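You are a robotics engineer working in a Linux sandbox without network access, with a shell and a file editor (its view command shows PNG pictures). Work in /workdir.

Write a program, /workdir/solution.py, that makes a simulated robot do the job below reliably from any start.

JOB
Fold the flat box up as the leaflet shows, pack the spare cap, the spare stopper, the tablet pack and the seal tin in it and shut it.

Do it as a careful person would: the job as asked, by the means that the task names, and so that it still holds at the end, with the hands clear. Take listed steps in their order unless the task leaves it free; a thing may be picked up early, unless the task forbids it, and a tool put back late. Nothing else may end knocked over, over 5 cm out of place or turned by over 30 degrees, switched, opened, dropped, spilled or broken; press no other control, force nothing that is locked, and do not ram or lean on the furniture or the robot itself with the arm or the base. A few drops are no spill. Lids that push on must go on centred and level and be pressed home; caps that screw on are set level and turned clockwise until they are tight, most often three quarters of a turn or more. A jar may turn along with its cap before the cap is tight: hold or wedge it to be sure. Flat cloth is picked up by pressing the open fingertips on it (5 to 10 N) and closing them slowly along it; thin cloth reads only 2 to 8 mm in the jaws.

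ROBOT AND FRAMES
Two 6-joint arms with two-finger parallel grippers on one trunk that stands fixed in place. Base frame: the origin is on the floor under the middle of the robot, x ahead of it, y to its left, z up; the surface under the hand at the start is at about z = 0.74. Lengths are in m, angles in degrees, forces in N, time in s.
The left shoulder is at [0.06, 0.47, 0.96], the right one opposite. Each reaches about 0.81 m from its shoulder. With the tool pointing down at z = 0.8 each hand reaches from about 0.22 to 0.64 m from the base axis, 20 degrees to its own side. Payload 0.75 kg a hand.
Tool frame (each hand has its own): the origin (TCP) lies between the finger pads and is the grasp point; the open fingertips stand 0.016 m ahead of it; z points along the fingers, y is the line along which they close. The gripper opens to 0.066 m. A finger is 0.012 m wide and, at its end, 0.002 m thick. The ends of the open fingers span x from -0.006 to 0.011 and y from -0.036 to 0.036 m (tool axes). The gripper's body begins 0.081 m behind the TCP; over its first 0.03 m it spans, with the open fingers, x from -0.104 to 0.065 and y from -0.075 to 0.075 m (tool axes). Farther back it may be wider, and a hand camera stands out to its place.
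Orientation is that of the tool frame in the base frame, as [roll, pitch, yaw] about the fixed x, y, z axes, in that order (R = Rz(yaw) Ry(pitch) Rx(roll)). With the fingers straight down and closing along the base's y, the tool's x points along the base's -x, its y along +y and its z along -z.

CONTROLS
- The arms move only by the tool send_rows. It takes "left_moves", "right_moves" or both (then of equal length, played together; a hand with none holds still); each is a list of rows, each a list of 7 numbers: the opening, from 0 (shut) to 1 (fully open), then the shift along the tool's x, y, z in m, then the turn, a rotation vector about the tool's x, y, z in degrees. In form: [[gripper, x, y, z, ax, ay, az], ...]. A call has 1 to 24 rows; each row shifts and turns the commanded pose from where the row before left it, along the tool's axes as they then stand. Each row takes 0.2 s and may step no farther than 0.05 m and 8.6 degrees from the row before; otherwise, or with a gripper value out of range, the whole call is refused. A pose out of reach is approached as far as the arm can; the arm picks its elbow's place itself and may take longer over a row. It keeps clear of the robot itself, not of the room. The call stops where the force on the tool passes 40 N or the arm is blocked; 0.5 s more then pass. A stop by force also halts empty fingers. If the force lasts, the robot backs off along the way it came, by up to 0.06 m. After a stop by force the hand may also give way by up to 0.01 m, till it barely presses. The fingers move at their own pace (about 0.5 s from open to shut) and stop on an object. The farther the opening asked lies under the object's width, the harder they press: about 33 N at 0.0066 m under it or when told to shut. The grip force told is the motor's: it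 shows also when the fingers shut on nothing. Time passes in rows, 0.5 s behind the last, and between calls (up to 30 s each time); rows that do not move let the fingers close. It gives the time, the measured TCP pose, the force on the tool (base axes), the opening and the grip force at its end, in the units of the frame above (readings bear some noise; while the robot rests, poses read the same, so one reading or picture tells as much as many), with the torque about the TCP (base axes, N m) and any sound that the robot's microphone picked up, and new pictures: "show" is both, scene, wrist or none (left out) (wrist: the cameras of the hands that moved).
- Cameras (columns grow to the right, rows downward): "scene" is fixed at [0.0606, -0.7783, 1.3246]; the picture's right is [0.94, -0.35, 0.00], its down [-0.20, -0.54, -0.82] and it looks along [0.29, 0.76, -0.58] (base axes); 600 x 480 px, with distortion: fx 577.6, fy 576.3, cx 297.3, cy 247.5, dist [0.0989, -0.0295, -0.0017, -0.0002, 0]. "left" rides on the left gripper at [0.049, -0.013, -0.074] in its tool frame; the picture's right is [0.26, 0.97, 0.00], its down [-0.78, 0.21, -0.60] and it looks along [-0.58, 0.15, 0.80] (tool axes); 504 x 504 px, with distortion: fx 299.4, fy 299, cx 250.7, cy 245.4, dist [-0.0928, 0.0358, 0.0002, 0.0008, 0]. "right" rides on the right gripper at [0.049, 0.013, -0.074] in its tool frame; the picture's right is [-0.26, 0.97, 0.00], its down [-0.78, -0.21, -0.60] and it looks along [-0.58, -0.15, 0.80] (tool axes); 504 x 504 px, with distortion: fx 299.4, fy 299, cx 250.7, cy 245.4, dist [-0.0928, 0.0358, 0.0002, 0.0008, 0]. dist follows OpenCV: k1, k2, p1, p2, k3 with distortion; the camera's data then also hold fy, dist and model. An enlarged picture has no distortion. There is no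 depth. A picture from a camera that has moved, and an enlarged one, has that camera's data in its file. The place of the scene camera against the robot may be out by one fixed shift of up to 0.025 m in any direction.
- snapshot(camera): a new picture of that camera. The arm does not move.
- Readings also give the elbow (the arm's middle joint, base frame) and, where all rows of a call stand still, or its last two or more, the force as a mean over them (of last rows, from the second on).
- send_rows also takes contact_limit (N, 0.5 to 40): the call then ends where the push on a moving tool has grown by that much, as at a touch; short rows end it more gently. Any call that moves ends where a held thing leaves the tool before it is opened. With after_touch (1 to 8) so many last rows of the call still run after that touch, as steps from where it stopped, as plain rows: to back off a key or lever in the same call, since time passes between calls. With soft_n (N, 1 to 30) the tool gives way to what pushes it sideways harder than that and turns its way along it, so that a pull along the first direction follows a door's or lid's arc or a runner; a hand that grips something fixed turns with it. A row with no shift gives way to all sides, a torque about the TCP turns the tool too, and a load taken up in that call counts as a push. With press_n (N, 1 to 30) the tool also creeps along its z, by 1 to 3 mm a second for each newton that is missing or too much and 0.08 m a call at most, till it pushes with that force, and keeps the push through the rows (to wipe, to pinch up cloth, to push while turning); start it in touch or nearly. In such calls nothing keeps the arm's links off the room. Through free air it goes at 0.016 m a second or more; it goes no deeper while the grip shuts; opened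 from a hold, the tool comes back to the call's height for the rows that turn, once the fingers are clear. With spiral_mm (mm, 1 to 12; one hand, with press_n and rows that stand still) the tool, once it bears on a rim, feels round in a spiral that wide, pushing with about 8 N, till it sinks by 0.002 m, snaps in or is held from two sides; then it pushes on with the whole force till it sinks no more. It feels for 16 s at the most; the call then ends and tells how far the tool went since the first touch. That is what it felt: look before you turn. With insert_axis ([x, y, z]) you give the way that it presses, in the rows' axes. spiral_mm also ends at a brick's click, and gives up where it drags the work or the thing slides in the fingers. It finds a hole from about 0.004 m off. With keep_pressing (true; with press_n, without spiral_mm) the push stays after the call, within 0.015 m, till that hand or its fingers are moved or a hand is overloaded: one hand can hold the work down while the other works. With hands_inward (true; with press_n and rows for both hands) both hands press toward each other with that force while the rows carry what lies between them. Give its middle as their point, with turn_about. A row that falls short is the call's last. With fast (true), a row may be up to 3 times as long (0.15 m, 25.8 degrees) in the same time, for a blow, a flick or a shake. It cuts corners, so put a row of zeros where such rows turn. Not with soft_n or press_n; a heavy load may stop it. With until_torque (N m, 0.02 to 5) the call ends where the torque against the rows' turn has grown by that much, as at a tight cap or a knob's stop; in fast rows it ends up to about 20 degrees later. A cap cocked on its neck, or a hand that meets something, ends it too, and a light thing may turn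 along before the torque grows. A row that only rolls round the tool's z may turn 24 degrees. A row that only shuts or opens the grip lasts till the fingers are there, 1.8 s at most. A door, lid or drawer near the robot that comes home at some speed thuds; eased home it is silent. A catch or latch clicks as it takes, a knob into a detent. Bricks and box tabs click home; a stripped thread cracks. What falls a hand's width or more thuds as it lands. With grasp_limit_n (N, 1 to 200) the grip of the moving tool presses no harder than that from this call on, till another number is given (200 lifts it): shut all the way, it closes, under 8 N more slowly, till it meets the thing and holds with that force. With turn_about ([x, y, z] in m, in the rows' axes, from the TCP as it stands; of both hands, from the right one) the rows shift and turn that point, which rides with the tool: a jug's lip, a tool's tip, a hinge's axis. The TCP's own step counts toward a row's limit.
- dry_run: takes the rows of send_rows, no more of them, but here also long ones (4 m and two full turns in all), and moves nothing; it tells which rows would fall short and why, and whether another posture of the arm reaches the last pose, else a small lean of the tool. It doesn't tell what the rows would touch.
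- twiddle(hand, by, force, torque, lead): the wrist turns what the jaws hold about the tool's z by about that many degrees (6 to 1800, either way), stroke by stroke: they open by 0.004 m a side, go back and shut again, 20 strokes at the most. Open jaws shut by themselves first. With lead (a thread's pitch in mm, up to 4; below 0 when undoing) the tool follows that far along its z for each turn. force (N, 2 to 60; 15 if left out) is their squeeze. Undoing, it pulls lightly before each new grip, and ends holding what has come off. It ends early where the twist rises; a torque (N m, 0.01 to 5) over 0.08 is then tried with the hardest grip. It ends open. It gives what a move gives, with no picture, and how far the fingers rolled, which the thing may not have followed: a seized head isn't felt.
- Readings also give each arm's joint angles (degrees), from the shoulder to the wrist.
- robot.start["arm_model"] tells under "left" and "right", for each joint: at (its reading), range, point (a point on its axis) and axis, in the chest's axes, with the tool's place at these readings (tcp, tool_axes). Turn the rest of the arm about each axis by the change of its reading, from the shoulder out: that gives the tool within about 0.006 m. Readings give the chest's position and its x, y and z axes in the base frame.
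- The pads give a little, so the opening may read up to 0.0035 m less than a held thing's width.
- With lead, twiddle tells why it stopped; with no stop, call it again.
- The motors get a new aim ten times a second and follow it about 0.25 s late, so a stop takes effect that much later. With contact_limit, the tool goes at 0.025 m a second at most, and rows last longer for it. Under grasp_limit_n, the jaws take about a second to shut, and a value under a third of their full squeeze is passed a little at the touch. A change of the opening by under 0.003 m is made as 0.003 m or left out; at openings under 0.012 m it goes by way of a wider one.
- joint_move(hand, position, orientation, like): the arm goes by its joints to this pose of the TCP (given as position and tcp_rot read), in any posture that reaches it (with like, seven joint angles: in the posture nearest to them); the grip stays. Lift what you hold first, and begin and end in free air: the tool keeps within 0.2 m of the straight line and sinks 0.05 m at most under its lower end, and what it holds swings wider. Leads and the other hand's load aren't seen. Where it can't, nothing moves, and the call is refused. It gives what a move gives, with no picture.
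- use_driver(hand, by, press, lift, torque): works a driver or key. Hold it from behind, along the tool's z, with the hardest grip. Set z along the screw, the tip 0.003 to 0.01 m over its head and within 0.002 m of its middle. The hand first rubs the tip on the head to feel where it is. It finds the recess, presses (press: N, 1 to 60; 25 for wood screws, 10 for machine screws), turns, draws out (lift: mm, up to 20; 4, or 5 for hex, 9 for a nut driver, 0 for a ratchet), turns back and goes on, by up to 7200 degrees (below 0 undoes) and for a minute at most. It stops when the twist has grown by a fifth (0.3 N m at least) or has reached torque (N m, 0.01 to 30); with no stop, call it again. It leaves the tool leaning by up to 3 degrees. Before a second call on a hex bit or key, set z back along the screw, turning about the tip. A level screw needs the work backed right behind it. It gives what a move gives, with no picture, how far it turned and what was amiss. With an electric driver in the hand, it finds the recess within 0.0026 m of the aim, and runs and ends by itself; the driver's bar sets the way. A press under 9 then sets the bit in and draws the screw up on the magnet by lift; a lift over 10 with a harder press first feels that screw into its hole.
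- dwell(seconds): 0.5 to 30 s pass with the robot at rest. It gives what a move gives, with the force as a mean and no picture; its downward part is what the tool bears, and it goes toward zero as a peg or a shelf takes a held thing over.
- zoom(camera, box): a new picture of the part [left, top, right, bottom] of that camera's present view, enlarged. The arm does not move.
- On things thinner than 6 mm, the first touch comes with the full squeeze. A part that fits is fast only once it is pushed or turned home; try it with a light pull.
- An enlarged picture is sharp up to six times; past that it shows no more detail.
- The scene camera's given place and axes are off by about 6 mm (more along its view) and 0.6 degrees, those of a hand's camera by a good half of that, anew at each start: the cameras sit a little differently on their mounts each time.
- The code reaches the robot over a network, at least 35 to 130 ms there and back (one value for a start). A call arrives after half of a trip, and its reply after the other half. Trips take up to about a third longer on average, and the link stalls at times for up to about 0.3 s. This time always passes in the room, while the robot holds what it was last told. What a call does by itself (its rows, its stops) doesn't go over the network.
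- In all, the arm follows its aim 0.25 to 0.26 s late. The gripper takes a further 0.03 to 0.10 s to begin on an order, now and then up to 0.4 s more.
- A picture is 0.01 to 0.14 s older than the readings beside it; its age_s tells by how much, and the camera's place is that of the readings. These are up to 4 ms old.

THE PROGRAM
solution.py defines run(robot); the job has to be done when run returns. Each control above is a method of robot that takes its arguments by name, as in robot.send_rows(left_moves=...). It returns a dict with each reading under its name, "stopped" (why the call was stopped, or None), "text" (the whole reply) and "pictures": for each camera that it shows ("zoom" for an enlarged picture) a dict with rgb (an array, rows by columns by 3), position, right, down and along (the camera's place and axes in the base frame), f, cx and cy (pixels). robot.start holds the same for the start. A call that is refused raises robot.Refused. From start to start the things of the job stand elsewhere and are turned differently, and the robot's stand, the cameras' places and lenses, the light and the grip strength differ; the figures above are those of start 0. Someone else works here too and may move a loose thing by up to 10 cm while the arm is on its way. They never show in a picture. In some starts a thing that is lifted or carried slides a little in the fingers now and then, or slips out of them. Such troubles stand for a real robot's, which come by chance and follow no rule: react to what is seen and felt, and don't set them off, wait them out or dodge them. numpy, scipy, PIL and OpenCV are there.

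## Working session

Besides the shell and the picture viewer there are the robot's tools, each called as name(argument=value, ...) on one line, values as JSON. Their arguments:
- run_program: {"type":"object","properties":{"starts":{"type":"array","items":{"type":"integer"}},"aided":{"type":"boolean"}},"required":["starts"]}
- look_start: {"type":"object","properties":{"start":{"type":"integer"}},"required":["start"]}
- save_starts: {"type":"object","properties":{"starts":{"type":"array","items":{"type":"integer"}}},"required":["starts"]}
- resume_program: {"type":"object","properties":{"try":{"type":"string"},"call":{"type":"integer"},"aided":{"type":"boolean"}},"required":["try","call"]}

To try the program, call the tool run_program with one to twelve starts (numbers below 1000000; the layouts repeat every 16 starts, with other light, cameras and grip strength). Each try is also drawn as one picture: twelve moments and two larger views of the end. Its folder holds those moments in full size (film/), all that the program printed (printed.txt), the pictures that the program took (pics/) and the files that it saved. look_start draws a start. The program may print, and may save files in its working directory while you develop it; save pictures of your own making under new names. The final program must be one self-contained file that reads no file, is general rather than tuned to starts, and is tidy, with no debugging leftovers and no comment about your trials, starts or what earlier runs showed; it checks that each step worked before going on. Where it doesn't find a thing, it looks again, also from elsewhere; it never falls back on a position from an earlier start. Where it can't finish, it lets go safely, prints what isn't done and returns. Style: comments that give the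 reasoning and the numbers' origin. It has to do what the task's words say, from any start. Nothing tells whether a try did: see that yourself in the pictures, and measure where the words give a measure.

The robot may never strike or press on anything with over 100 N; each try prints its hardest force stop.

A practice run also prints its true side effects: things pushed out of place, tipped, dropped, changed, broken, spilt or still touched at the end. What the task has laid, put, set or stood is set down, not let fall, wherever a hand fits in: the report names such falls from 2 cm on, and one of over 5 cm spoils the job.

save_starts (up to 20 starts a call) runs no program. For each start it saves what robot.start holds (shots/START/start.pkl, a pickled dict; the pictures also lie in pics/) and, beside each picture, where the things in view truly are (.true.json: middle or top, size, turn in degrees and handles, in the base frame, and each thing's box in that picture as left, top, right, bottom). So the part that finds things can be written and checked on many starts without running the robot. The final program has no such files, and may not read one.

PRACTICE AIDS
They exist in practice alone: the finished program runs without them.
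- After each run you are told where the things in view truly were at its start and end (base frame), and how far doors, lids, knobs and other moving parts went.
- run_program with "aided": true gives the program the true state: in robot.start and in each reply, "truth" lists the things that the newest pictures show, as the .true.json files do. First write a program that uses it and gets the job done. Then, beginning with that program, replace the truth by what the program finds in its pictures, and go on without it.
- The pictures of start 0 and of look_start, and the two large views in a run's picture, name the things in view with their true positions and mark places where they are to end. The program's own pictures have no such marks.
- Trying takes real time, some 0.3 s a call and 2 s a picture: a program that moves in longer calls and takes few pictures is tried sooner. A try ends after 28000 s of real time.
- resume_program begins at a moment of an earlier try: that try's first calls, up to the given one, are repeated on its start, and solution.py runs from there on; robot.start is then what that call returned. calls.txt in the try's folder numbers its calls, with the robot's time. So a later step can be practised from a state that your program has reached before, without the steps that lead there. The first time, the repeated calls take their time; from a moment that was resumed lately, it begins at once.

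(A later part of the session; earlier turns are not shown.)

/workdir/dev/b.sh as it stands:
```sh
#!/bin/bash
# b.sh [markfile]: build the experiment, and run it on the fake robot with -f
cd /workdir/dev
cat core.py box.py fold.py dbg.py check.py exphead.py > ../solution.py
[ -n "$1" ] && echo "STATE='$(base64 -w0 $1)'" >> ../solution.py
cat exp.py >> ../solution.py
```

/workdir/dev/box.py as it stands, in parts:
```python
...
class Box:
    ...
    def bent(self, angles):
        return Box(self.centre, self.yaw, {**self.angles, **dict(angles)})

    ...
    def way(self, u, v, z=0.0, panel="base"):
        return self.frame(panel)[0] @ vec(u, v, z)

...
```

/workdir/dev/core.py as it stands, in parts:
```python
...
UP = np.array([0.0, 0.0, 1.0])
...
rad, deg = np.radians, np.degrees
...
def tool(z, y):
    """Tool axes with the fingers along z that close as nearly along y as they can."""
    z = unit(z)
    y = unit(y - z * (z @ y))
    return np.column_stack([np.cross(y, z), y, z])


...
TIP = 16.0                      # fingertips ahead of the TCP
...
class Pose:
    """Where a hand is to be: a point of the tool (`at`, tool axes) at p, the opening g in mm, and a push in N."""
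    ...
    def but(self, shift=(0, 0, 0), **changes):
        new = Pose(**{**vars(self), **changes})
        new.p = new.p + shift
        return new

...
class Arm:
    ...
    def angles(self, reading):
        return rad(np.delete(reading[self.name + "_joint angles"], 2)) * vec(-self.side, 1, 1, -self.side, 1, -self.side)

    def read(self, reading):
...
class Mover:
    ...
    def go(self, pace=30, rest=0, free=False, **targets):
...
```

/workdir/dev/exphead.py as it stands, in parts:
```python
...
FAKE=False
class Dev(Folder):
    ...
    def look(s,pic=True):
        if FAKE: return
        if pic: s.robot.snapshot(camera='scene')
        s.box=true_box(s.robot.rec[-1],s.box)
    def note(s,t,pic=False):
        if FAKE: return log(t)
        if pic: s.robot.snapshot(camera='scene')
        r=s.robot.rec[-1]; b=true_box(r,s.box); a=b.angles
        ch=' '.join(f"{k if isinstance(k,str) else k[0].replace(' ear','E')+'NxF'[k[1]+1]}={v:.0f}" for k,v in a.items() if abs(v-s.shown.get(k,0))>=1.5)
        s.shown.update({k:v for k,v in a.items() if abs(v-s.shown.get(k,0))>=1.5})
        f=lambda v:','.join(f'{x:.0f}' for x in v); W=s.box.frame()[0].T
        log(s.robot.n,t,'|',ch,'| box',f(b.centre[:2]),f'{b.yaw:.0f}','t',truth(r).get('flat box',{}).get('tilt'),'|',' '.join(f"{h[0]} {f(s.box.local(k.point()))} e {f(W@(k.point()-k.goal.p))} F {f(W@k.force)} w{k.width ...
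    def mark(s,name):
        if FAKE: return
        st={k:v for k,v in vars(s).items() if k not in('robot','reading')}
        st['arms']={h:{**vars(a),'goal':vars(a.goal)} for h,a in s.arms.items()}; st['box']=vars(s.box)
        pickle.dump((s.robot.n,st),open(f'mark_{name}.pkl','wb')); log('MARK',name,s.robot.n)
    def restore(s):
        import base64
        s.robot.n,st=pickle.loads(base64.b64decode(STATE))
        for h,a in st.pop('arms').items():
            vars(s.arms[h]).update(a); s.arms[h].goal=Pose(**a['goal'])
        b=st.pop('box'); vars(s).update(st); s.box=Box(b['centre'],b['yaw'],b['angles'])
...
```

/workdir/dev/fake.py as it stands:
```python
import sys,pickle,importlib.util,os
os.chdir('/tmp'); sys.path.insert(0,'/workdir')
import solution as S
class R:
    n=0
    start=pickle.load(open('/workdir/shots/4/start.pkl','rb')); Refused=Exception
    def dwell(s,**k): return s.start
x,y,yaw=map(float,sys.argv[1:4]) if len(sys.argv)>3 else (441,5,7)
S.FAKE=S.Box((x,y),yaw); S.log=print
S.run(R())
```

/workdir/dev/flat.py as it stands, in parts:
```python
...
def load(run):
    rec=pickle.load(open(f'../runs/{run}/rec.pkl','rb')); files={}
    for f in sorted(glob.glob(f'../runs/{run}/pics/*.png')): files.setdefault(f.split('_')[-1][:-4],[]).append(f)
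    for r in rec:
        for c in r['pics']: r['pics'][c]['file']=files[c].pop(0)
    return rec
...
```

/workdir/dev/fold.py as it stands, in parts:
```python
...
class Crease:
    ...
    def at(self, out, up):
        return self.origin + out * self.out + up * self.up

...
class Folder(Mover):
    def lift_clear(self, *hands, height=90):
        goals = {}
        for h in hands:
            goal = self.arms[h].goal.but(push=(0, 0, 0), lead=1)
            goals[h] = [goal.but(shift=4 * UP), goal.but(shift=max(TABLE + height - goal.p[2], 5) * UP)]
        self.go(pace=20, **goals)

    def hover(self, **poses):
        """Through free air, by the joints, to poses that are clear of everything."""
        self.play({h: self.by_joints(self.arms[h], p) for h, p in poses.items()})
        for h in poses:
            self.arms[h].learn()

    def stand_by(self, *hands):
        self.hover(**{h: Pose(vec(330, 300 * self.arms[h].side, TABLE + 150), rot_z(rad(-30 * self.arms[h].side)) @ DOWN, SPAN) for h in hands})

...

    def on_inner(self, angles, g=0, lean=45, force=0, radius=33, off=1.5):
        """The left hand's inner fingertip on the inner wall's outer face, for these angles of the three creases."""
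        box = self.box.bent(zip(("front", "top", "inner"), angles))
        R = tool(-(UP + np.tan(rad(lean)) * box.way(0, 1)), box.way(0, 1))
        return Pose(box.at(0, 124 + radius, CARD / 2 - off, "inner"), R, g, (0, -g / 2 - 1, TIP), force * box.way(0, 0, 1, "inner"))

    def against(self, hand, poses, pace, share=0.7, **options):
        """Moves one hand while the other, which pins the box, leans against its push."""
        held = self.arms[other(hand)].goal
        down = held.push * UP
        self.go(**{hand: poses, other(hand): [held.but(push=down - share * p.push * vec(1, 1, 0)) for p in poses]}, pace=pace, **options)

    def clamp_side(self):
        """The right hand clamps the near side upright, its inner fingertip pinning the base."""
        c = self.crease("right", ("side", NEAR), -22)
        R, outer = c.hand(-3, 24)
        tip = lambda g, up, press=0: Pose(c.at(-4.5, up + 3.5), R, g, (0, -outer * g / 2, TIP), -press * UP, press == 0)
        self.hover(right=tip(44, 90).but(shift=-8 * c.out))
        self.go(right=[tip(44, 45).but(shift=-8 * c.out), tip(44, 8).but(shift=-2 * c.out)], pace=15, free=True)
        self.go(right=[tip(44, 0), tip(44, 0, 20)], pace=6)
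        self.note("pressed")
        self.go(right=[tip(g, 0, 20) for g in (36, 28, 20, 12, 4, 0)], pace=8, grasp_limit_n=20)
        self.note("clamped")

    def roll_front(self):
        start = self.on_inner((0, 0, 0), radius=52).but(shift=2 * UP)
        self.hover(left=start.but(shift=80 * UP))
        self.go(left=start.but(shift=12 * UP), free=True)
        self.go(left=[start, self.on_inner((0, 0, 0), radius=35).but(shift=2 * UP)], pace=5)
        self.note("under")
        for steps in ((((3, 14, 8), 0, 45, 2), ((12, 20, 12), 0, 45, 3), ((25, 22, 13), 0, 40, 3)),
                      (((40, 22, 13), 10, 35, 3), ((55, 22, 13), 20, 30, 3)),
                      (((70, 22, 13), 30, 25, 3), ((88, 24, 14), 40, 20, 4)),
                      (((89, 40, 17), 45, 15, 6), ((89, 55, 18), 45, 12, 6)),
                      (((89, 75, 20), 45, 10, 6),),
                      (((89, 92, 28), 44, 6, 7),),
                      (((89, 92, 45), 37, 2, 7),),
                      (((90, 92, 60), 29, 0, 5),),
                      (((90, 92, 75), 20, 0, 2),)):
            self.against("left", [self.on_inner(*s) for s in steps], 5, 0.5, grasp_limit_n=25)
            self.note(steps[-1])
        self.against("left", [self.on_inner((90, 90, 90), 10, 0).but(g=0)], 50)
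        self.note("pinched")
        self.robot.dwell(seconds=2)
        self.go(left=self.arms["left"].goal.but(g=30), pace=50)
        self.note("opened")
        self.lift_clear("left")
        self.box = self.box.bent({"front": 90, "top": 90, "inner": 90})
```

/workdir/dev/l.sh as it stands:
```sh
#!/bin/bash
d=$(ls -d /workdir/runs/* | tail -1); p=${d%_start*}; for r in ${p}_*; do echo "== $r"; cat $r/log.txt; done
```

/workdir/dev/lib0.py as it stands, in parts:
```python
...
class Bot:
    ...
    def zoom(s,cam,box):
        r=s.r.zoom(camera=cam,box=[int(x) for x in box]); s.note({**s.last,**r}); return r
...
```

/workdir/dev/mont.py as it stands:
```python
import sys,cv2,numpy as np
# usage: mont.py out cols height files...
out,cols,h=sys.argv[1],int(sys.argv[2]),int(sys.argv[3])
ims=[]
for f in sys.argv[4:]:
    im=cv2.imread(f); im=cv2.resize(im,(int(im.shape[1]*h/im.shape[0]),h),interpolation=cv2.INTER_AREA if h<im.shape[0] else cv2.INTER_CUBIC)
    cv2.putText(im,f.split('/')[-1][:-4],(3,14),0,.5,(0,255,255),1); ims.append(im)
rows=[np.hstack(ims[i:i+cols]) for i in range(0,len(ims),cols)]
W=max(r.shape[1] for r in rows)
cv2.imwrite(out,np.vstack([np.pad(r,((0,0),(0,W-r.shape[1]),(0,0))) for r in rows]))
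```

```bash
cd /workdir/dev; python3 - <<'E'
s=open('fold.py').read()
s=s.replace("def on_inner(self, angles, g=0, lean=45, force=0, radius=33, off=1.5):","def on_inner(self, angles, g=0, lean=45, force=0, radius=33, off=1.5, finger=-1):")
s=s.replace("(0, -g / 2 - 1, TIP), force","(0, finger * g / 2 - 1, TIP), force")
a=s.index('    def roll_front'); b=s.index('        for steps in ((((3, 14, 8)')
c=s.index("                      (((89, 75, 20)")
s=s[:a]+'''    def roll_front(self):
        outer = lambda angles, lean, force=0, **more: self.on_inner(angles, 36, lean, force, finger=1, **more)
        start = outer((0, 0, 0), 48, radius=50)
        self.hover(left=start.but(shift=80 * UP))
        self.go(left=start.but(shift=12 * UP), free=True)
        self.go(left=[start.but(shift=UP), outer((0, 0, 0), 48, 0, radius=34).but(shift=UP)], pace=5)
        self.note("under")
        for steps in ((((3, 14, 8), 48, 2), ((12, 20, 12), 48, 3), ((25, 22, 13), 45, 3)),
                      (((40, 22, 13), 40, 3), ((55, 22, 13), 35, 3)),
                      (((70, 22, 13), 30, 3), ((88, 24, 14), 30, 4)),
                      (((89, 40, 17), 30, 6), ((89, 55, 18), 30, 6)),
                      (((89, 75, 20), 30, 6),)):
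            self.against("left", [outer(*s) for s in steps], 6, 0.5)
            self.note(steps[-1])
        self.robot.dwell(seconds=2)
        self.against("left", [outer(a, 30) for a in ((85, 60, 15), (65, 48, 10), (45, 38, 6))], 10)
        self.note("back")
        self.go(left=self.arms["left"].goal.but(shift=self.box.way(0, 15, 30)))
        self.look(False)
        first = [self.box.angles[k] for k in ("front", "top", "inner")]
        self.go(left=[self.on_inner(first, 36, 25, off=15).but(shift=20 * UP), self.on_inner(first, 36, 25, off=10)], pace=15)
        for steps in (((first, 36, 25, 0), ((70, 55, 13), 40, 20, 3), ((88, 65, 17), 45, 15, 5)),
'''+s[c:]
open('fold.py','w').write(s)
E
cat > exp.py <<'E'
def main(robot):
    m=Dev(robot); m.restore(); m.look(); m.note('start')
    m.clamp_side(); m.look(False)
    m.roll_front(); m.look(False)
    m.stand_by('left')
    m.go(right=m.arms['right'].goal.but(g=24,push=(0,0,0)),pace=50)
    m.lift_clear('right'); m.stand_by('right'); m.note('end',True)
    m.mark('front')
E
sed -i 's/("side", NEAR), -22)/("side", NEAR), -12)/; s/c.hand(-3, 24)/c.hand(-3, 20)/' fold.py
./b.sh ../runs/025_start4/mark_inner.pkl; python3 fake.py | grep -v '^[a-z0-9(][^A-Z]*$' | sed "s/r ('side', -1):.(finger)//" | uniq | awk 'NF>3'
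```

```text
   CLEAR clamp_side 523 r ('back ear', -1):12(finger)
   CLEAR clamp_side 525 r ('back ear', -1):12(finger) 
   CLEAR roll_front 531  r ('back ear', -1):12(finger)
   CLEAR roll_front 532  r ('back ear', -1):12(finger)
   CLEAR roll_front 533  r ('back ear', -1):12(finger)
   CLEAR against 514  r ('back ear', -1):12(finger)
   CLEAR roll_front 545  r ('back ear', -1):12(finger)
   CLEAR roll_front 548  r ('back ear', -1):12(finger)
   CLEAR against 514  r ('back ear', -1):12(finger)
   CLEAR against 514  r ('back ear', -1):12(finger) hands:19(rail-rail)
   CLEAR against 514  r ('back ear', -1):12(finger)
   CLEAR roll_front 560  r ('back ear', -1):12(finger)
   CLEAR lift_clear 354  r ('back ear', -1):12(finger)
   CLEAR stand_by 363  r ('back ear', -1):12(finger)
   CLEAR main 710  r ('back ear', -1):12(finger)
```

resume_program(try="025_start4", call=111, aided=true)

```text
start 4: the program ran to its end; ended at 343 s after 32 calls; force stops 0; side effects: none; picture: runs/026_start4/film.png
truly, at the start (base frame, m): flat box middle [0.441, 0.005, 0.741], turned -173.0 degrees; spare cap middle [0.39, 0.353, 0.752], turned 129.0 degrees; flat box inside top [0.442, 0.003, 0.743], turned -173.0 degrees; spare stopper middle [0.501, 0.221, 0.753], turned 144.0 degrees; tablet pack middle [0.339, -0.312, 0.75], turned -94.0 degrees; seal tin middle [0.435, -0.375, 0.749], turned -31.0 degrees; flat box wall top middle [0.426, 0.125, 0.741], turned to -0.0 degrees (shut 90.0, open 0.0); flat box inner wall middle [0.423, 0.149, 0.741], turned to 0.0 degrees (shut 90.0, open 0.0); flat box front wall middle [0.429, 0.1, 0.741], turned to -0.0 degrees (shut 90.0, open 0.0); flat box right front ear middle [0.317, 0.088, 0.741], turned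 to -0.0 degrees (shut 90.0, open 0.0); flat box right back ear middle [0.341, -0.103, 0.741], turned to 0.0 degrees (shut 90.0, open 0.0); flat box left front ear middle [0.541, 0.116, 0.741], turned to -0.0 degrees (shut 90.0, open 0.0); flat box right side middle [0.329, -0.009, 0.741], turned to 0.0 degrees (shut 90.0, open 0.0); flat box right lid wing middle [0.363, -0.195, 0.741], turned to 0.0 degrees (shut 90.0, open 0.0); flat box back wall middle [0.453, -0.09, 0.741], turned to -0.0 degrees (shut 90.0, open 0.0); flat box left side middle [0.554, 0.019, 0.741], turned to 0.0 degrees (shut 90.0, open 0.0)
truly, at the end (base frame, m): flat box middle [0.412, 0.046, 0.742], turned -175.0 degrees; spare cap middle [0.39, 0.353, 0.752], turned 129.0 degrees; flat box inside top [0.412, 0.044, 0.743], turned -175.0 degrees; spare stopper middle [0.481, 0.42, 0.753], turned 143.0 degrees; tablet pack middle [0.329, -0.44, 0.75], turned -94.0 degrees; seal tin middle [0.435, -0.375, 0.749], turned -31.0 degrees; flat box lid flap middle [0.435, -0.226, 0.742], turned to 0.0 degrees (shut 90.0, open 0.0); flat box wall top middle [0.403, 0.146, 0.779], turned to 42.5 degrees (shut 90.0, open 0.0); flat box right lid wing middle [0.325, -0.152, 0.742], turned to 0.1 degrees (shut 90.0, open 0.0); flat box inner wall middle [0.405, 0.126, 0.791], turned to 61.5 degrees (shut 90.0, open 0.0); flat box right front ear middle [0.335, 0.111, 0.769], turned to 87.0 degrees (shut 90.0, open 0.0); flat box front wall middle [0.405, 0.133, 0.758], turned to 51.6 degrees (shut 90.0, open 0.0); flat box lid middle [0.428, -0.14, 0.742], turned to -0.0 degrees (shut 90.0, open 0.0); flat box left front ear middle [0.475, 0.125, 0.768], turned to 83.9 degrees (shut 90.0, open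 0.0); flat box right side middle [0.315, 0.037, 0.762], turned to 75.3 degrees (shut 90.0, open 0.0); flat box right back ear middle [0.345, -0.032, 0.768], turned to 87.3 degrees (shut 90.0, open 0.0)
truly, parts that move: flat box wall top turns from 90 (shut) to 0 (open) degrees: -0 at the start, -0 to 77.3 on the way, 42.5 at the end; flat box inner wall turns from 90 (shut) to 0 (open) degrees: 0 at the start, -1.3 to 110.8 on the way, 61.5 at the end; flat box front wall turns from 90 (shut) to 0 (open) degrees: -0 at the start, -0.1 to 90.7 on the way, 51.6 at the end; flat box right front ear turns from 90 (shut) to 0 (open) degrees: -0 at the start, -0 to 90.1 on the way, 87 at the end; flat box right back ear turns from 90 (shut) to 0 (open) degrees: 0 at the start, 0 to 87.5 on the way, 87.3 at the end; flat box left front ear turns from 90 (shut) to 0 (open) degrees: -0 at the start, -0 to 113.6 on the way, 83.9 at the end; flat box right side turns from 90 (shut) to 0 (open) degrees: 0 at the start, 0 to 92.1 on the way, 75.3 at the end; flat box right lid wing turns from 90 (shut) to 0 (open) degrees: 0 at the start, 0 to 0.1 on the way, 0.1 at the end
```

```bash
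/workdir/dev/l.sh | cut -c1-190
```

```text
== /workdir/runs/026_start4
112 start |  | box 407,41 5 t 0 | l -52,263,150 e 2,-1,0 F 6,-6,-1 w65 r -107,-334,151 e -0,-1,1 F 2,1,-1 w66
115 pressed |  | box 407,41 5 t 0 | l -54,265,151 e 0,0,1 F 4,-4,-1 w65 r -87,-13,3 e -0,-1,-2 F 3,4,18 w43
116 clamped | sideN=92 | box 402,40 5 t 0 | l -54,265,151 e 0,0,1 F 3,-3,-2 w65 r -95,-14,3 e -8,-2,-2 F -9,-11,22 w2
119 under |  | box 402,40 5 t 0 | l -1,157,1 e -1,-1,0 F -5,3,4 w35 r -89,-13,3 e -7,-2,-2 F -4,-5,22 w2
120 ((25, 22, 13), 45, 3) | front=29 top=22 inner=6 | box 402,41 5 t 0 | l 0,134,54 e 0,-2,2 F 0,2,-8 w36 r -89,-13,3 e -7,-2,-2 F -7,-10,22 w2
121 ((55, 22, 13), 35, 3) | front=59 frontEN=89 | box 402,41 5 t 0 | l -0,100,79 e -0,-2,2 F -4,5,-2 w36 r -89,-13,3 e -7,-2,-2 F -7,-11,21 w2
122 ((88, 24, 14), 30, 4) | front=91 top=24 frontEF=96 | box 403,41 5 t 0 | l -3,54,79 e -3,-1,0 F -7,9,1 w36 r -89,-13,3 e -7,-2,-2 F -7,-10,22 w2
123 ((89, 55, 18), 30, 6) | top=56 inner=12 sideF=76 frontEF=110 | box 403,41 5 t 0 | l -3,38,61 e -3,-1,1 F -6,8,6 w35 r -89,-13,3 e -7,-2,-2 F -5,-6,22 w2
124 ((89, 75, 20), 30, 6) | top=67 inner=25 sideF=85 frontEF=114 | box 403,41 5 t 0 | l -3,35,47 e -3,-1,2 F -5,6,9 w35 r -89,-13,3 e -7,-2,-2 F -3,-5,23 w2
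126 back | front=51 top=36 inner=11 sideF=78 frontEF=84 | box 403,41 5 t 0 | l 0,106,74 e 0,-2,3 F 7,-6,-4 w35 r -88,-13,3 e -6,-1,-2 F -3,-3,22 w2
129 ((88, 65, 17), 45, 15, 5) | front=91 top=59 inner=18 sideF=81 frontEF=105 | box 403,42 5 t 0 | l -0,39,55 e -0,1,0 F -5,8,4 w44 r -89,-14,3 e -6,-1,-2 F -2,-2,22 w2
130 ((89, 75, 20), 45, 10, 6) | top=66 inner=25 sideF=85 frontEF=106 | box 403,42 5 t 0 | l -0,37,47 e -0,2,1 F -6,8,7 w44 r -89,-14,3 e -6,-1,-2 F -0,-0,24 w2
131 ((89, 92, 28), 44, 6, 7) | top=69 inner=59 sideF=87 frontEF=94 | box 403,42 5 t 0 | l -0,43,28 e -0,4,-1 F -6,7,6 w44 r -89,-14,3 e -6,-1,-2 F 1,3,22 w2
132 ((89, 92, 45), 37, 2, 7) | front=89 top=75 inner=72 frontEF=91 | box 403,42 5 t 0 | l 1,49,21 e 1,5,-1 F -6,5,6 w38 r -89,-14,3 e -6,-1,-2 F -6,-4,20 w2
133 ((90, 92, 60), 29, 0, 5) | top=77 inner=77 frontEF=89 | box 403,42 5 t 0 | l 1,53,18 e 1,2,2 F -5,5,5 w29 r -89,-13,3 e -6,-1,-2 F -5,-4,20 w2
134 ((90, 92, 75), 20, 0, 2) | inner=86 | box 403,43 6 t 0 | l 1,57,15 e 1,-1,2 F 5,-8,4 w19 r -89,-13,3 e -6,-1,-2 F -1,-0,20 w2
135 pinched | top=70 inner=110 | box 404,42 5 t 0 | l 2,65,15 e 2,-1,3 F 8,-8,-2 w8 r -89,-13,3 e -6,-1,-2 F -4,-4,19 w2
137 opened | top=64 inner=93 | box 404,42 5 t 0 | l -0,63,15 e -0,-3,3 F 4,-5,-3 w31 r -89,-13,3 e -6,-1,-2 F -4,-4,19 w2
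143 end | front=52 top=42 inner=62 sideN=75 frontEN=87 sideF=78 frontEF=84 | box 412,46 5 t 0 | l -46,264,152 e 1,0,2 F 5,-5,-1 w66 r -107,-331,151 e 2,2,1 F 8,4,-2 w66
MARK front 143
```

```bash
cd /workdir/dev
python3 - <<'E'
s=open('fold.py').read()
a=s.index("                      (((89, 92, 45), 37"); b=s.index('        self.go(left=self.arms["left"].goal.but(g=30)')
s=s[:a]+'''                      ):
            self.against("left", [self.on_inner(*s) for s in steps], 5, 0.5, grasp_limit_n=12)
            self.note(steps[-1])
        self.mark("hooked")
        self.tuck()

    def tuck(self):
        for step, down in ((((89, 92, 45), 37, -3, 5), 6), (((90, 92, 60), 30, -8, 3), 10), (((90, 92, 75), 22, -8, 0), 14)):
            p = self.on_inner(*step)
            self.against("left", [p.but(push=p.push - down * UP, lead=0)], 5, 0.5, grasp_limit_n=12)
            self.note(step)
        p = self.on_inner((90, 90, 90), 12, -8)
        for down, grip in ((14, 12), (24, 12), (24, 25)):
            self.against("left", [p.but(g=0, push=-down * UP, lead=0)], 50, grasp_limit_n=grip)
            self.note(("pinched", down, grip))
        self.robot.dwell(seconds=2)
        self.go(left=self.arms["left"].goal.but(push=(0, 0, 0)), pace=50)
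'''+s[b:]
open('fold.py','w').write(s)
E
./b.sh ../runs/025_start4/mark_inner.pkl; python3 fake.py | grep -v '^[a-z0-9(][^A-Z]*$' | sed "s/r ('side', -1):.(finger)//;s/r ('back ear', -1):..(finger)//" | uniq | awk 'NF>3'
```

```text
   CLEAR against 514   hands:13(rail-rail)
   CLEAR against 514 hands:5(rail-rail)  
   CLEAR against 514 hands:6(rail-rail)  
   CLEAR against 514 hands:10(rail-rail)  
   CLEAR tuck 568 hands:10(rail-rail)  
   CLEAR tuck 569 hands:10(rail-rail)  
   CLEAR lift_clear 354 hands:10(rail-rail)  
```

resume_program(try="025_start4", call=111, aided=true)

```text
start 4: the program ran to its end; ended at 348 s after 35 calls; force stops 0; side effects: none; picture: runs/027_start4/film.png
truly, at the start (base frame, m): flat box middle [0.441, 0.005, 0.741], turned -173.0 degrees; spare cap middle [0.39, 0.353, 0.752], turned 129.0 degrees; flat box inside top [0.442, 0.003, 0.743], turned -173.0 degrees; spare stopper middle [0.501, 0.221, 0.753], turned 144.0 degrees; tablet pack middle [0.339, -0.312, 0.75], turned -94.0 degrees; seal tin middle [0.435, -0.375, 0.749], turned -31.0 degrees; flat box wall top middle [0.426, 0.125, 0.741], turned to -0.0 degrees (shut 90.0, open 0.0); flat box inner wall middle [0.423, 0.149, 0.741], turned to 0.0 degrees (shut 90.0, open 0.0); flat box front wall middle [0.429, 0.1, 0.741], turned to -0.0 degrees (shut 90.0, open 0.0); flat box right front ear middle [0.317, 0.088, 0.741], turned to -0.0 degrees (shut 90.0, open 0.0); flat box right back ear middle [0.341, -0.103, 0.741], turned to 0.0 degrees (shut 90.0, open 0.0); flat box left front ear middle [0.541, 0.116, 0.741], turned to -0.0 degrees (shut 90.0, open 0.0); flat box right side middle [0.329, -0.009, 0.741], turned to 0.0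 degrees (shut 90.0, open 0.0); flat box right lid wing middle [0.363, -0.195, 0.741], turned to 0.0 degrees (shut 90.0, open 0.0); flat box back wall middle [0.453, -0.09, 0.741], turned to -0.0 degrees (shut 90.0, open 0.0); flat box left side middle [0.554, 0.019, 0.741], turned to 0.0 degrees (shut 90.0, open 0.0)
truly, at the end (base frame, m): flat box middle [0.412, 0.046, 0.742], turned -175.0 degrees; spare cap middle [0.39, 0.353, 0.752], turned 129.0 degrees; flat box inside top [0.412, 0.044, 0.743], turned -175.0 degrees; spare stopper middle [0.481, 0.42, 0.753], turned 143.0 degrees; tablet pack middle [0.329, -0.44, 0.75], turned -94.0 degrees; seal tin middle [0.435, -0.375, 0.749], turned -31.0 degrees; flat box lid flap middle [0.435, -0.226, 0.742], turned to 0.0 degrees (shut 90.0, open 0.0); flat box wall top middle [0.403, 0.145, 0.779], turned to 45.4 degrees (shut 90.0, open 0.0); flat box right lid wing middle [0.325, -0.152, 0.742], turned to 0.1 degrees (shut 90.0, open 0.0); flat box inner wall middle [0.405, 0.125, 0.79], turned to 62.1 degrees (shut 90.0, open 0.0); flat box right front ear middle [0.336, 0.111, 0.769], turned to 87.0 degrees (shut 90.0, open 0.0); flat box front wall middle [0.404, 0.133, 0.759], turned to 52.2 degrees (shut 90.0, open 0.0); flat box lid middle [0.428, -0.14, 0.741], turned to -0.0 degrees (shut 90.0, open 0.0); flat box left front ear middle [0.475, 0.125, 0.768], turned to 83.9 degrees (shut 90.0, open 0.0); flat box right side middle [0.316, 0.037, 0.763], turned to 75.7 degrees (shut 90.0, open 0.0); flat box right back ear middle [0.345, -0.032, 0.768], turned to 87.3 degrees (shut 90.0, open 0.0)
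truly, parts that move: flat box wall top turns from 90 (shut) to 0 (open) degrees: -0 at the start, -0 to 86.7 on the way, 45.4 at the end; flat box inner wall turns from 90 (shut) to 0 (open) degrees: 0 at the start, -0.6 to 109.9 on the way, 62.1 at the end; flat box front wall turns from 90 (shut) to 0 (open) degrees: -0 at the start, -0 to 90.7 on the way, 52.2 at the end; flat box right front ear turns from 90 (shut) to 0 (open) degrees: -0 at the start, -0 to 90.1 on the way, 87 at the end; flat box right back ear turns from 90 (shut) to 0 (open) degrees: 0 at the start, 0 to 87.4 on the way, 87.3 at the end; flat box left front ear turns from 90 (shut) to 0 (open) degrees: -0 at the start, -0 to 113.6 on the way, 83.9 at the end; flat box right side turns from 90 (shut) to 0 (open) degrees: 0 at the start, 0 to 92.1 on the way, 75.7 at the end; flat box right lid wing turns from 90 (shut) to 0 (open) degrees: 0 at the start, 0 to 0.1 on the way, 0.1 at the end
```

```bash
/workdir/dev/l.sh | cut -c1-190 | sed -n '/back/,$p'
```

```text
126 back | front=51 top=36 inner=11 sideF=78 frontEF=84 | box 403,41 5 t 0 | l -0,106,74 e -0,-2,2 F 8,-7,-4 w35 r -88,-13,3 e -6,-1,-2 F -8,-9,21 w2
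129 ((88, 65, 17), 45, 15, 5) | front=91 top=59 inner=19 sideF=81 frontEF=105 | box 403,42 5 t 0 | l -0,38,55 e -0,1,-0 F -6,8,5 w44 r -89,-14,3 e -6,-1,-2 F -2,-4,20 w2
130 ((89, 75, 20), 45, 10, 6) | top=66 inner=26 sideF=85 | box 403,42 5 t 0 | l 0,37,46 e 0,2,1 F -6,7,8 w44 r -89,-13,3 e -6,-1,-2 F -1,-0,23 w2
131 ((89, 92, 28), 44, 6, 7) | top=69 inner=60 sideF=87 frontEF=94 | box 403,42 5 t 0 | l 0,43,28 e 0,5,-2 F -7,7,6 w44 r -89,-13,3 e -6,-1,-2 F -1,-0,21 w2
MARK hooked 131
132 ((89, 92, 45), 37, -3, 5) | front=87 top=79 inner=65 frontEF=89 | box 403,42 5 t 0 | l 0,49,21 e 0,5,-1 F -5,5,6 w37 r -89,-13,3 e -6,-1,-2 F -1,1,21 w2
133 ((90, 92, 60), 30, -8, 3) | top=86 inner=73 sideF=89 | box 403,42 5 t 0 | l -1,55,14 e -1,4,-2 F -6,6,4 w30 r -89,-13,3 e -6,-1,-2 F -1,1,20 w2
134 ((90, 92, 75), 22, -8, 0) | front=89 inner=75 | box 403,43 6 t 0 | l -2,56,11 e -2,-3,-2 F 3,-5,10 w22 r -89,-13,3 e -6,-1,-2 F -5,-6,21 w2
135 ('pinched', 14, 12) | front=90 top=75 inner=92 frontEF=91 | box 403,43 6 t 0 | l -2,62,11 e -2,-4,-0 F 6,-9,10 w18 r -89,-13,3 e -6,-1,-2 F -6,-6,21 w2
136 ('pinched', 24, 12) |  | box 403,43 6 t 0 | l -2,61,11 e -2,-4,-0 F 1,-0,18 w18 r -89,-13,3 e -6,-1,-2 F -5,-6,20 w2
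137 ('pinched', 24, 25) | top=70 inner=110 | box 404,42 6 t 0 | l -2,65,9 e -2,-1,-2 F -1,2,17 w9 r -89,-13,3 e -6,-1,-2 F -4,-5,19 w2
140 opened | inner=108 | box 404,42 5 t 0 | l -1,66,9 e -1,-0,-2 F -1,1,-4 w30 r -89,-13,3 e -6,-1,-2 F -2,-2,19 w2
146 end | front=52 top=45 inner=62 sideN=76 frontEN=87 sideF=78 frontEF=84 | box 412,46 5 t 0 | l -46,263,151 e 0,-0,1 F 4,-4,-1 w66 r -108,-332,151 e 2,1,1 F 7,3,-2 w64
MARK front 146
```

```bash
cd /workdir/dev; python3 - <<'E'
import pickle
rec=pickle.load(open('../runs/027_start4/rec.pkl','rb'))
for r in rec[-14:]:
    T={t['name'][9:]:t for t in r['truth']}
    print(r['n'],r['call'],[T[k]['now'] for k in('front wall','wall top','inner wall','right side','left side','right front ear','left front ear') if k in T],r.get('left_width'),r.get('left_finger_force'))
print([k for k in rec[-3]]); print(T['inner wall'])
E
cat ../runs/027_start4/calls.txt | tail -14 | cut -c1-150; ls ../runs/027_start4/film ../runs/027_start4/pics
```

```text
133 send_rows [88.2, 86.2, 73.4, 91.8, 88.6, 89.5, 89.4] 0.0304 0.7
134 send_rows [88.9, 86.7, 75.3, 91.8, 88.8, 89.6, 90.1] 0.0223 5.7
135 send_rows [90.5, 75.0, 91.7, 91.8, 88.3, 89.9, 91.0] 0.0179 11.7
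136 send_rows [90.5, 75.0, 91.9, 91.8, 88.3, 89.9, 91.0] 0.0179 11.1
137 send_rows [90.6, 70.2, 109.9, 91.8, 88.1, 89.9, 90.0] 0.0094 18.9
138 dwell [90.6, 70.8, 109.3, 91.8, 88.2, 89.9, 90.0] 0.0094 23.2
139 send_rows [90.6, 71.0, 109.1, 91.8, 88.2, 89.9, 90.0] 0.0094 23.9
140 send_rows [89.7, 69.8, 108.1, 92.0, 88.1, 89.6, 89.6] 0.0304 0.1
141 send_rows [52.4, 45.6, 62.3, 92.1, 77.8, 89.4, 83.9] 0.0304 0.0
142 send_rows [52.4, 45.6, 62.3, 92.1, 89.4, 83.9] 0.0658 0.2
143 send_rows [52.2, 45.4, 62.1, 75.7, 87.0] 0.0658 0.1
144 send_rows [52.2, 45.4, 62.1, 75.7, 87.0, 83.9] 0.0658 0.1
145 send_rows [52.2, 45.4, 62.1, 75.7, 87.0, 83.9] 0.0658 0.1
146 snapshot [52.2, 45.4, 62.1, 75.7, 87.0, 83.9] None None
['stopped', 'clock', 'left_position', 'left_tcp_rot', 'left_contact_force', 'left_wrist_torque', 'left_width', 'left_finger_force', 'left_joint angles', 'left_elbow', 'right_position', 'right_tcp_rot', 'right_contact_force', 'right_wrist_torque', 'right_width', 'right_finger_force', 'right_joint angles', 'right_elbow', "right joints allow a turn about the tool's z of", 'chest position', 'chest axes', 'truth', 'call', 'n', 'kw', 'pics']
{'name': 'flat box inner wall', 'centre': [0.405, 0.125, 0.79], 'handles': [[0.406, 0.113, 0.794]], 'moves': 'turns', 'axis': [1.0, 0.09, 0.0], 'pivot': [0.403, 0.145, 0.782], 'now': 62.1, 'shut_open': [90.0, 0.0]}
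133 325.0 s send_rows
134 326.1 s send_rows
135 327.5 s send_rows
136 328.7 s send_rows
137 330.0 s send_rows
138 332.6 s dwell
139 334.4 s send_rows
140 335.5 s send_rows
141 337.1 s send_rows
142 339.3 s send_rows
143 341.1 s send_rows
144 343.0 s send_rows
145 347.4 s send_rows
146 347.5 s snapshot
../runs/027_start4/film:
00_275s.png
01_280s.png
02_280s.png
03_296s.png
04_296s.png
05_313s.png
06_313s.png
07_330s.png
08_330s.png
09_348s.png
10_348s.png
11_348s.png

../runs/027_start4/pics:
149_scene.json
149_scene.png
186_scene.json
186_scene.png
```

```bash
cd /workdir/dev; python3 - <<'E'
s=open('fold.py').read()
a=s.index("    def tuck(self)")
s=s[:a]+'''    def tuck(self):
        for step, down in ((((89, 92, 45), 37, 0, 5), 6), (((90, 92, 60), 29, 0, 3), 6), (((90, 92, 75), 20, 0, 0), 4)):
            p = self.on_inner(*step)
            self.against("left", [p.but(push=p.push - down * UP, lead=0)], 5, 0.5, grasp_limit_n=20)
            self.note(step)
        p = self.on_inner((90, 90, 90), 10, 0)
        self.against("left", [p.but(g=0, push=-10 * UP, lead=0)], 50)
        self.note("pinched")
        self.robot.snapshot(camera="right")
        self.go(right=self.arms["right"].goal.but(g=30, push=(0, 0, 0)), pace=50)
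        self.note("unclamped")
        self.lift_clear("right", height=70)
        back = self.box.way(-0.6, -0.8)
        R = tool(-(UP + np.tan(rad(40)) * back), np.cross(UP, back))
        top = Pose(self.box.at(-58, 70, 49), R, 0)
        self.hover(right=top.but(shift=25 * UP + 20 * back))
        self.robot.snapshot(camera="right")
        self.go(right=top.but(shift=6 * UP), pace=8)
        for force in (8, 16, 25):
            self.go(right=top.but(push=-force * UP, lead=0), pace=5)
            self.note(("press", force))
        self.robot.snapshot(camera="right")
        self.go(left=self.arms["left"].goal.but(g=30, push=(0, 0, 0)), pace=50)
        self.note("opened")
        self.lift_clear("right")
        self.note("let go")
        self.stand_by("right")
        self.lift_clear("left")
        self.box = self.box.bent({"front": 90, "top": 90, "inner": 90})
'''
open('fold.py','w').write(s)
E
cat > exp.py <<'E'
def main(robot):
    m=Dev(robot); m.restore(); m.look(); m.note('start')
    m.tuck()
    m.stand_by('left'); m.note('end',True)
    m.mark('front')
E
./b.sh ../runs/027_start4/mark_hooked.pkl; python3 - <<'E'
s=open('fake.py').read()
s=s.replace("    def dwell(s,**k): return s.start","    def dwell(s,**k): return s.start\n    snapshot=zoom=dwell")
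s=s.replace("S.log=print","S.log=lambda t,*a:print(t,*a) if a or 'Trace' in str(t) else 0")
open('fake.py','w').write(s)
E
python3 fake.py | sed "s/r ('side', -1):.(finger)//;s/r ('back ear', -1):..(finger)//" | uniq | awk 'NF>3'
```

```text
   CLEAR against 514 l inner:0(finger)  hands:19(rail-rail)
   CLEAR against 514 hands:19(rail-rail) l inner:0(finger) 
   CLEAR against 514 l inner:0(finger) 
   CLEAR tuck 567 l inner:0(finger) 
   CLEAR lift_clear 354 l inner:0(finger)  hands:19(rail-finger)
   CLEAR tuck 573 l inner:0(finger) hands:0(cam-finger) right wrist:3
   CLEAR tuck 575 hands:1(cam-finger) l inner:0(finger)
   CLEAR tuck 577 hands:1(cam-finger) l inner:0(finger)
   CLEAR tuck 580 hands:1(cam-finger) l inner:0(finger)
   CLEAR lift_clear 354 hands:1(cam-finger) l inner:0(finger)
```

```bash
cd /workdir/dev; sed -i 's/back = self.box.way(-0.6, -0.8)/back = self.box.way(0, -1)/; s/R = tool(-(UP + np.tan(rad(40)) \* back), np.cross(UP, back))/R = tool(-(UP + np.tan(rad(52)) * back), np.cross(back, UP))/; s/self.box.at(-58, 70, 49)/self.box.at(-68, 69, 50)/' fold.py; ./b.sh ../runs/027_start4/mark_hooked.pkl; python3 fake.py | sed "s/r ('side', -1):.(finger)//;s/r ('back ear', -1):..(finger)//;s/l inner:0(finger)//" | uniq | awk 'NF>3'
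```

```text
   CLEAR against 514   hands:19(rail-rail)
   CLEAR against 514 hands:19(rail-rail)  
   CLEAR lift_clear 354   hands:19(rail-finger)
   CLEAR tuck 573 hands:0(rail-finger)  right wrist:4
   CLEAR tuck 575 hands:2(cam-finger) 
   CLEAR tuck 577 hands:1(rail-rail) 
   CLEAR tuck 577 hands:2(rail-rail) 
   CLEAR tuck 580 hands:2(rail-rail) 
   CLEAR lift_clear 354 hands:0(cam-finger) 
   CLEAR stand_by 363 hands:1(motor-finger)  right wrist:8
```

```bash
cd /workdir/dev; python3 - <<'E'
s=open('fold.py').read()
a=s.index("    def tuck(self)")
s=s[:a]+'''    def tuck(self):
        def step(angles, g, out, down, lean=0):
            p = self.on_inner(angles, g, lean)
            self.against("left", [p.but(push=self.box.way(0, out, -down), lead=0)], 4, 0.6, grasp_limit_n=20)
            self.note((angles, g, out, down))
        step((89, 92, 45), 37, 4, 9)
        step((90, 92, 60), 30, 5, 9)
        step((90, 92, 72), 26, 7, 9)
        self.close_up()
        step((90, 92, 82), 24, 9, 10)
        step((90, 90, 90), 22, 10, 12)
        self.close_up()
        step((90, 90, 90), 22, 13, 16)
        self.robot.dwell(seconds=2)
        self.note("waited")
        self.close_up()
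        p = self.on_inner((90, 90, 90), 10, 0)
        self.against("left", [p.but(g=0, push=-10 * UP, lead=0)], 50)
        self.note("pinched")
        self.close_up()
        self.go(left=self.arms["left"].goal.but(g=40, push=(0, 0, 0)), pace=50)
        self.note("opened")
        self.robot.dwell(seconds=3)
        self.note("waited")
        self.close_up()
        self.lift_clear("left")
        self.box = self.box.bent({"front": 90, "top": 90, "inner": 90})
'''
open('fold.py','w').write(s)
s=open('exphead.py').read()
s=s.replace("    def mark(s,name):",'''    def close_up(s,at=(0,66,15),half=50):
        if FAKE: return
        c=s.__dict__.setdefault('scam',None) or {k:v for k,v in s.robot.snapshot(camera='scene')['pictures']['scene'].items() if k!='rgb'}; s.scam=c
        X=(s.box.at(*at)/1000-c['position'])@np.array([c['right'],c['down'],c['along']]).T
        u,v=c['cx']+c['f']*X[0]/X[2],c['cy']+c['f']*X[1]/X[2]
        s.robot.zoom(camera='scene',box=[int(u-half),int(v-half*.8),int(u+half),int(v+half*.8)])
    def mark(s,name):''')
open('exphead.py','w').write(s)
E
cat > exp.py <<'E'
def main(robot):
    m=Dev(robot); m.restore(); m.look(); m.note('start')
    m.tuck()
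    m.stand_by('left'); m.note('end',True)
E
./b.sh ../runs/027_start4/mark_hooked.pkl; python3 fake.py | sed "s/r ('side', -1):.(finger)//;s/r ('back ear', -1):..(finger)//;s/l inner:0(finger)//" | uniq | awk 'NF>3'
```

```text
   CLEAR against 514   hands:19(rail-rail)
   CLEAR against 514 hands:19(rail-rail)  
```

resume_program(try="027_start4", call=131, aided=true)

```text
start 4: the program ran to its end; ended at 342 s after 18 calls; force stops 1, the hardest at 40 N; side effects: sp box is still touched; sp box front is still touched; sp box inner is still touched; sp box right side is still touched; picture: runs/028_start4/film.png
truly, at the start (base frame, m): flat box middle [0.441, 0.005, 0.741], turned -173.0 degrees; spare cap middle [0.39, 0.353, 0.752], turned 129.0 degrees; flat box inside top [0.442, 0.003, 0.743], turned -173.0 degrees; spare stopper middle [0.501, 0.221, 0.753], turned 144.0 degrees; tablet pack middle [0.339, -0.312, 0.75], turned -94.0 degrees; seal tin middle [0.435, -0.375, 0.749], turned -31.0 degrees; flat box wall top middle [0.426, 0.125, 0.741], turned to -0.0 degrees (shut 90.0, open 0.0); flat box inner wall middle [0.423, 0.149, 0.741], turned to 0.0 degrees (shut 90.0, open 0.0); flat box front wall middle [0.429, 0.1, 0.741], turned to -0.0 degrees (shut 90.0, open 0.0); flat box right front ear middle [0.317, 0.088, 0.741], turned to -0.0 degrees (shut 90.0, open 0.0); flat box right back ear middle [0.341, -0.103, 0.741], turned to 0.0 degrees (shut 90.0, open 0.0); flat box left front ear middle [0.541, 0.116, 0.741], turned to -0.0 degrees (shut 90.0, open 0.0); flat box right side middle [0.329, -0.009, 0.741], turned to 0.0 degrees (shut 90.0, open 0.0); flat box right lid wing middle [0.363, -0.195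, 0.741], turned to 0.0 degrees (shut 90.0, open 0.0); flat box back wall middle [0.453, -0.09, 0.741], turned to -0.0 degrees (shut 90.0, open 0.0); flat box left side middle [0.554, 0.019, 0.741], turned to 0.0 degrees (shut 90.0, open 0.0)
truly, at the end (base frame, m): flat box middle [0.399, 0.056, 0.756], turned -169.0 degrees; spare cap middle [0.39, 0.353, 0.752], turned 129.0 degrees; flat box inside top [0.4, 0.054, 0.758], turned -169.0 degrees; seal tin middle [0.435, -0.375, 0.749], turned -31.0 degrees; flat box inner wall middle [0.382, 0.114, 0.799], turned to 90.3 degrees (shut 90.0, open 0.0); flat box wall top middle [0.377, 0.135, 0.804], turned to 32.2 degrees (shut 90.0, open 0.0); flat box right side middle [0.308, 0.037, 0.765], turned to 92.1 degrees (shut 90.0, open 0.0); flat box front wall middle [0.381, 0.132, 0.78], turned to 76.4 degrees (shut 90.0, open 0.0); flat box right back ear middle [0.346, -0.029, 0.765], turned to 87.3 degrees (shut 90.0, open 0.0); flat box left front ear middle [0.446, 0.137, 0.79], turned to 88.1 degrees (shut 90.0, open 0.0); flat box right front ear middle [0.321, 0.112, 0.77], turned to 89.4 degrees (shut 90.0, open 0.0); flat box left side middle [0.486, 0.072, 0.791], turned to 87.2 degrees (shut 90.0, open 0.0); flat box back wall middle [0.418, -0.038, 0.755], turned to 3.5 degrees (shut 90.0, open 0.0); flat box left back ear middle [0.477, -0.005, 0.786], turned to 82.1 degrees (shut 90.0, open 0.0); flat box right lid wing middle [0.335, -0.149, 0.745], turned to 1.3 degrees (shut 90.0, open 0.0); flat box lid middle [0.435, -0.127, 0.759], turned to 0.9 degrees (shut 90.0, open 0.0)
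truly, parts that move: flat box wall top turns from 90 (shut) to 0 (open) degrees: -0 at the start, -0 to 80.6 on the way, 32.2 at the end; flat box inner wall turns from 90 (shut) to 0 (open) degrees: 0 at the start, -0.6 to 110.3 on the way, 90.3 at the end; flat box front wall turns from 90 (shut) to 0 (open) degrees: -0 at the start, -0 to 90.7 on the way, 76.4 at the end; flat box right front ear turns from 90 (shut) to 0 (open) degrees: -0 at the start, -0 to 90.1 on the way, 89.4 at the end; flat box right back ear turns from 90 (shut) to 0 (open) degrees: 0 at the start, 0 to 87.4 on the way, 87.3 at the end; flat box left front ear turns from 90 (shut) to 0 (open) degrees: -0 at the start, -0 to 113.6 on the way, 88.1 at the end; flat box right side turns from 90 (shut) to 0 (open) degrees: 0 at the start, 0 to 92.1 on the way, 92.1 at the end; flat box right lid wing turns from 90 (shut) to 0 (open) degrees: 0 at the start, 0 to 1.3 on the way, 1.3 at the end
```

```bash
/workdir/dev/l.sh | cut -c1-190; cd /workdir; d=$(ls -d runs/* | tail -1); ls $d/pics | grep png
```

```text
== /workdir/runs/028_start4
132 start |  | box 403,42 5 t 0 | l 0,42,28 e 0,5,-2 F -7,7,6 w44 r -89,-14,3 e -6,-1,-2 F -1,-0,21 w2
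133 ((89, 92, 45), 37, 4, 9) | front=87 top=79 inner=67 frontEF=89 | box 403,42 5 t 0 | l -0,49,22 e -0,5,-0 F -6,5,7 w38 r -89,-14,3 e -6,-1,-2 F -2,-0,20 w2
134 ((90, 92, 60), 30, 5, 9) | inner=74 | box 403,42 5 t 0 | l -0,52,19 e -0,1,3 F 1,-5,8 w31 r -89,-14,3 e -6,-1,-2 F -3,-1,20 w2
135 ((90, 92, 72), 26, 7, 9) | top=81 inner=86 sideF=88 | box 404,42 5 t 0 | l -0,58,14 e -0,1,1 F 5,-12,6 w27 r -89,-14,3 e -6,-1,-2 F 2,6,22 w2
138 ((90, 92, 82), 24, 9, 10) |  | box 403,44 6 t 0 | l -1,60,13 e -1,-2,2 F 7,-17,8 w26 r -88,-14,3 e -5,-1,-2 F -2,4,18 w2
139 ((90, 90, 90), 22, 10, 12) |  | box 403,46 8 t 0 | l -2,62,13 e -2,-4,2 F 6,-19,8 w24 r -88,-14,3 e -5,-1,-2 F -4,3,18 w2
141 ((90, 90, 90), 22, 13, 16) |  | box 403,47 8 t 0 | l -3,64,13 e -3,-2,1 F 2,-18,12 w25 r -88,-14,3 e -5,-1,-2 F -3,6,17 w2
142 waited | inner=88 | box 403,47 8 t 0 | l -3,64,13 e -3,-2,1 F 2,-18,12 w25 r -88,-14,3 e -5,-1,-2 F -3,6,17 w2
144 pinched | front=90 top=69 inner=109 | box 403,49 9 t 0 | l -3,71,12 e -3,5,1 F -6,9,10 w10 r -87,-14,3 e -4,-1,-2 F 2,2,21 w2
146 opened | front=86 top=64 inner=81 | box 404,49 9 t 0 | l -2,64,13 e -2,-2,2 F -3,2,-1 w40 r -87,-14,3 e -4,-1,-2 F 4,4,20 w2
147 waited |  | box 404,49 9 t 0 | l -2,64,13 e -2,-2,2 F -3,2,-1 w40 r -87,-14,3 e -4,-1,-2 F 4,4,20 w2
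   STOP 149 stopped in row 5 (left hand): the force on the tool passed its limit at 40 N (the readings are from after the 
172_scene.png
176_scene.png
177_zoom.png
180_zoom.png
183_zoom.png
185_zoom.png
188_zoom.png
```

```bash
cd /workdir; p=runs/028_start4/pics; python3 dev/mont.py /tmp/m.png 3 420 $p/177_zoom.png $p/180_zoom.png $p/183_zoom.png $p/185_zoom.png $p/188_zoom.png $p/176_scene.png
```

```text
(no output)
```

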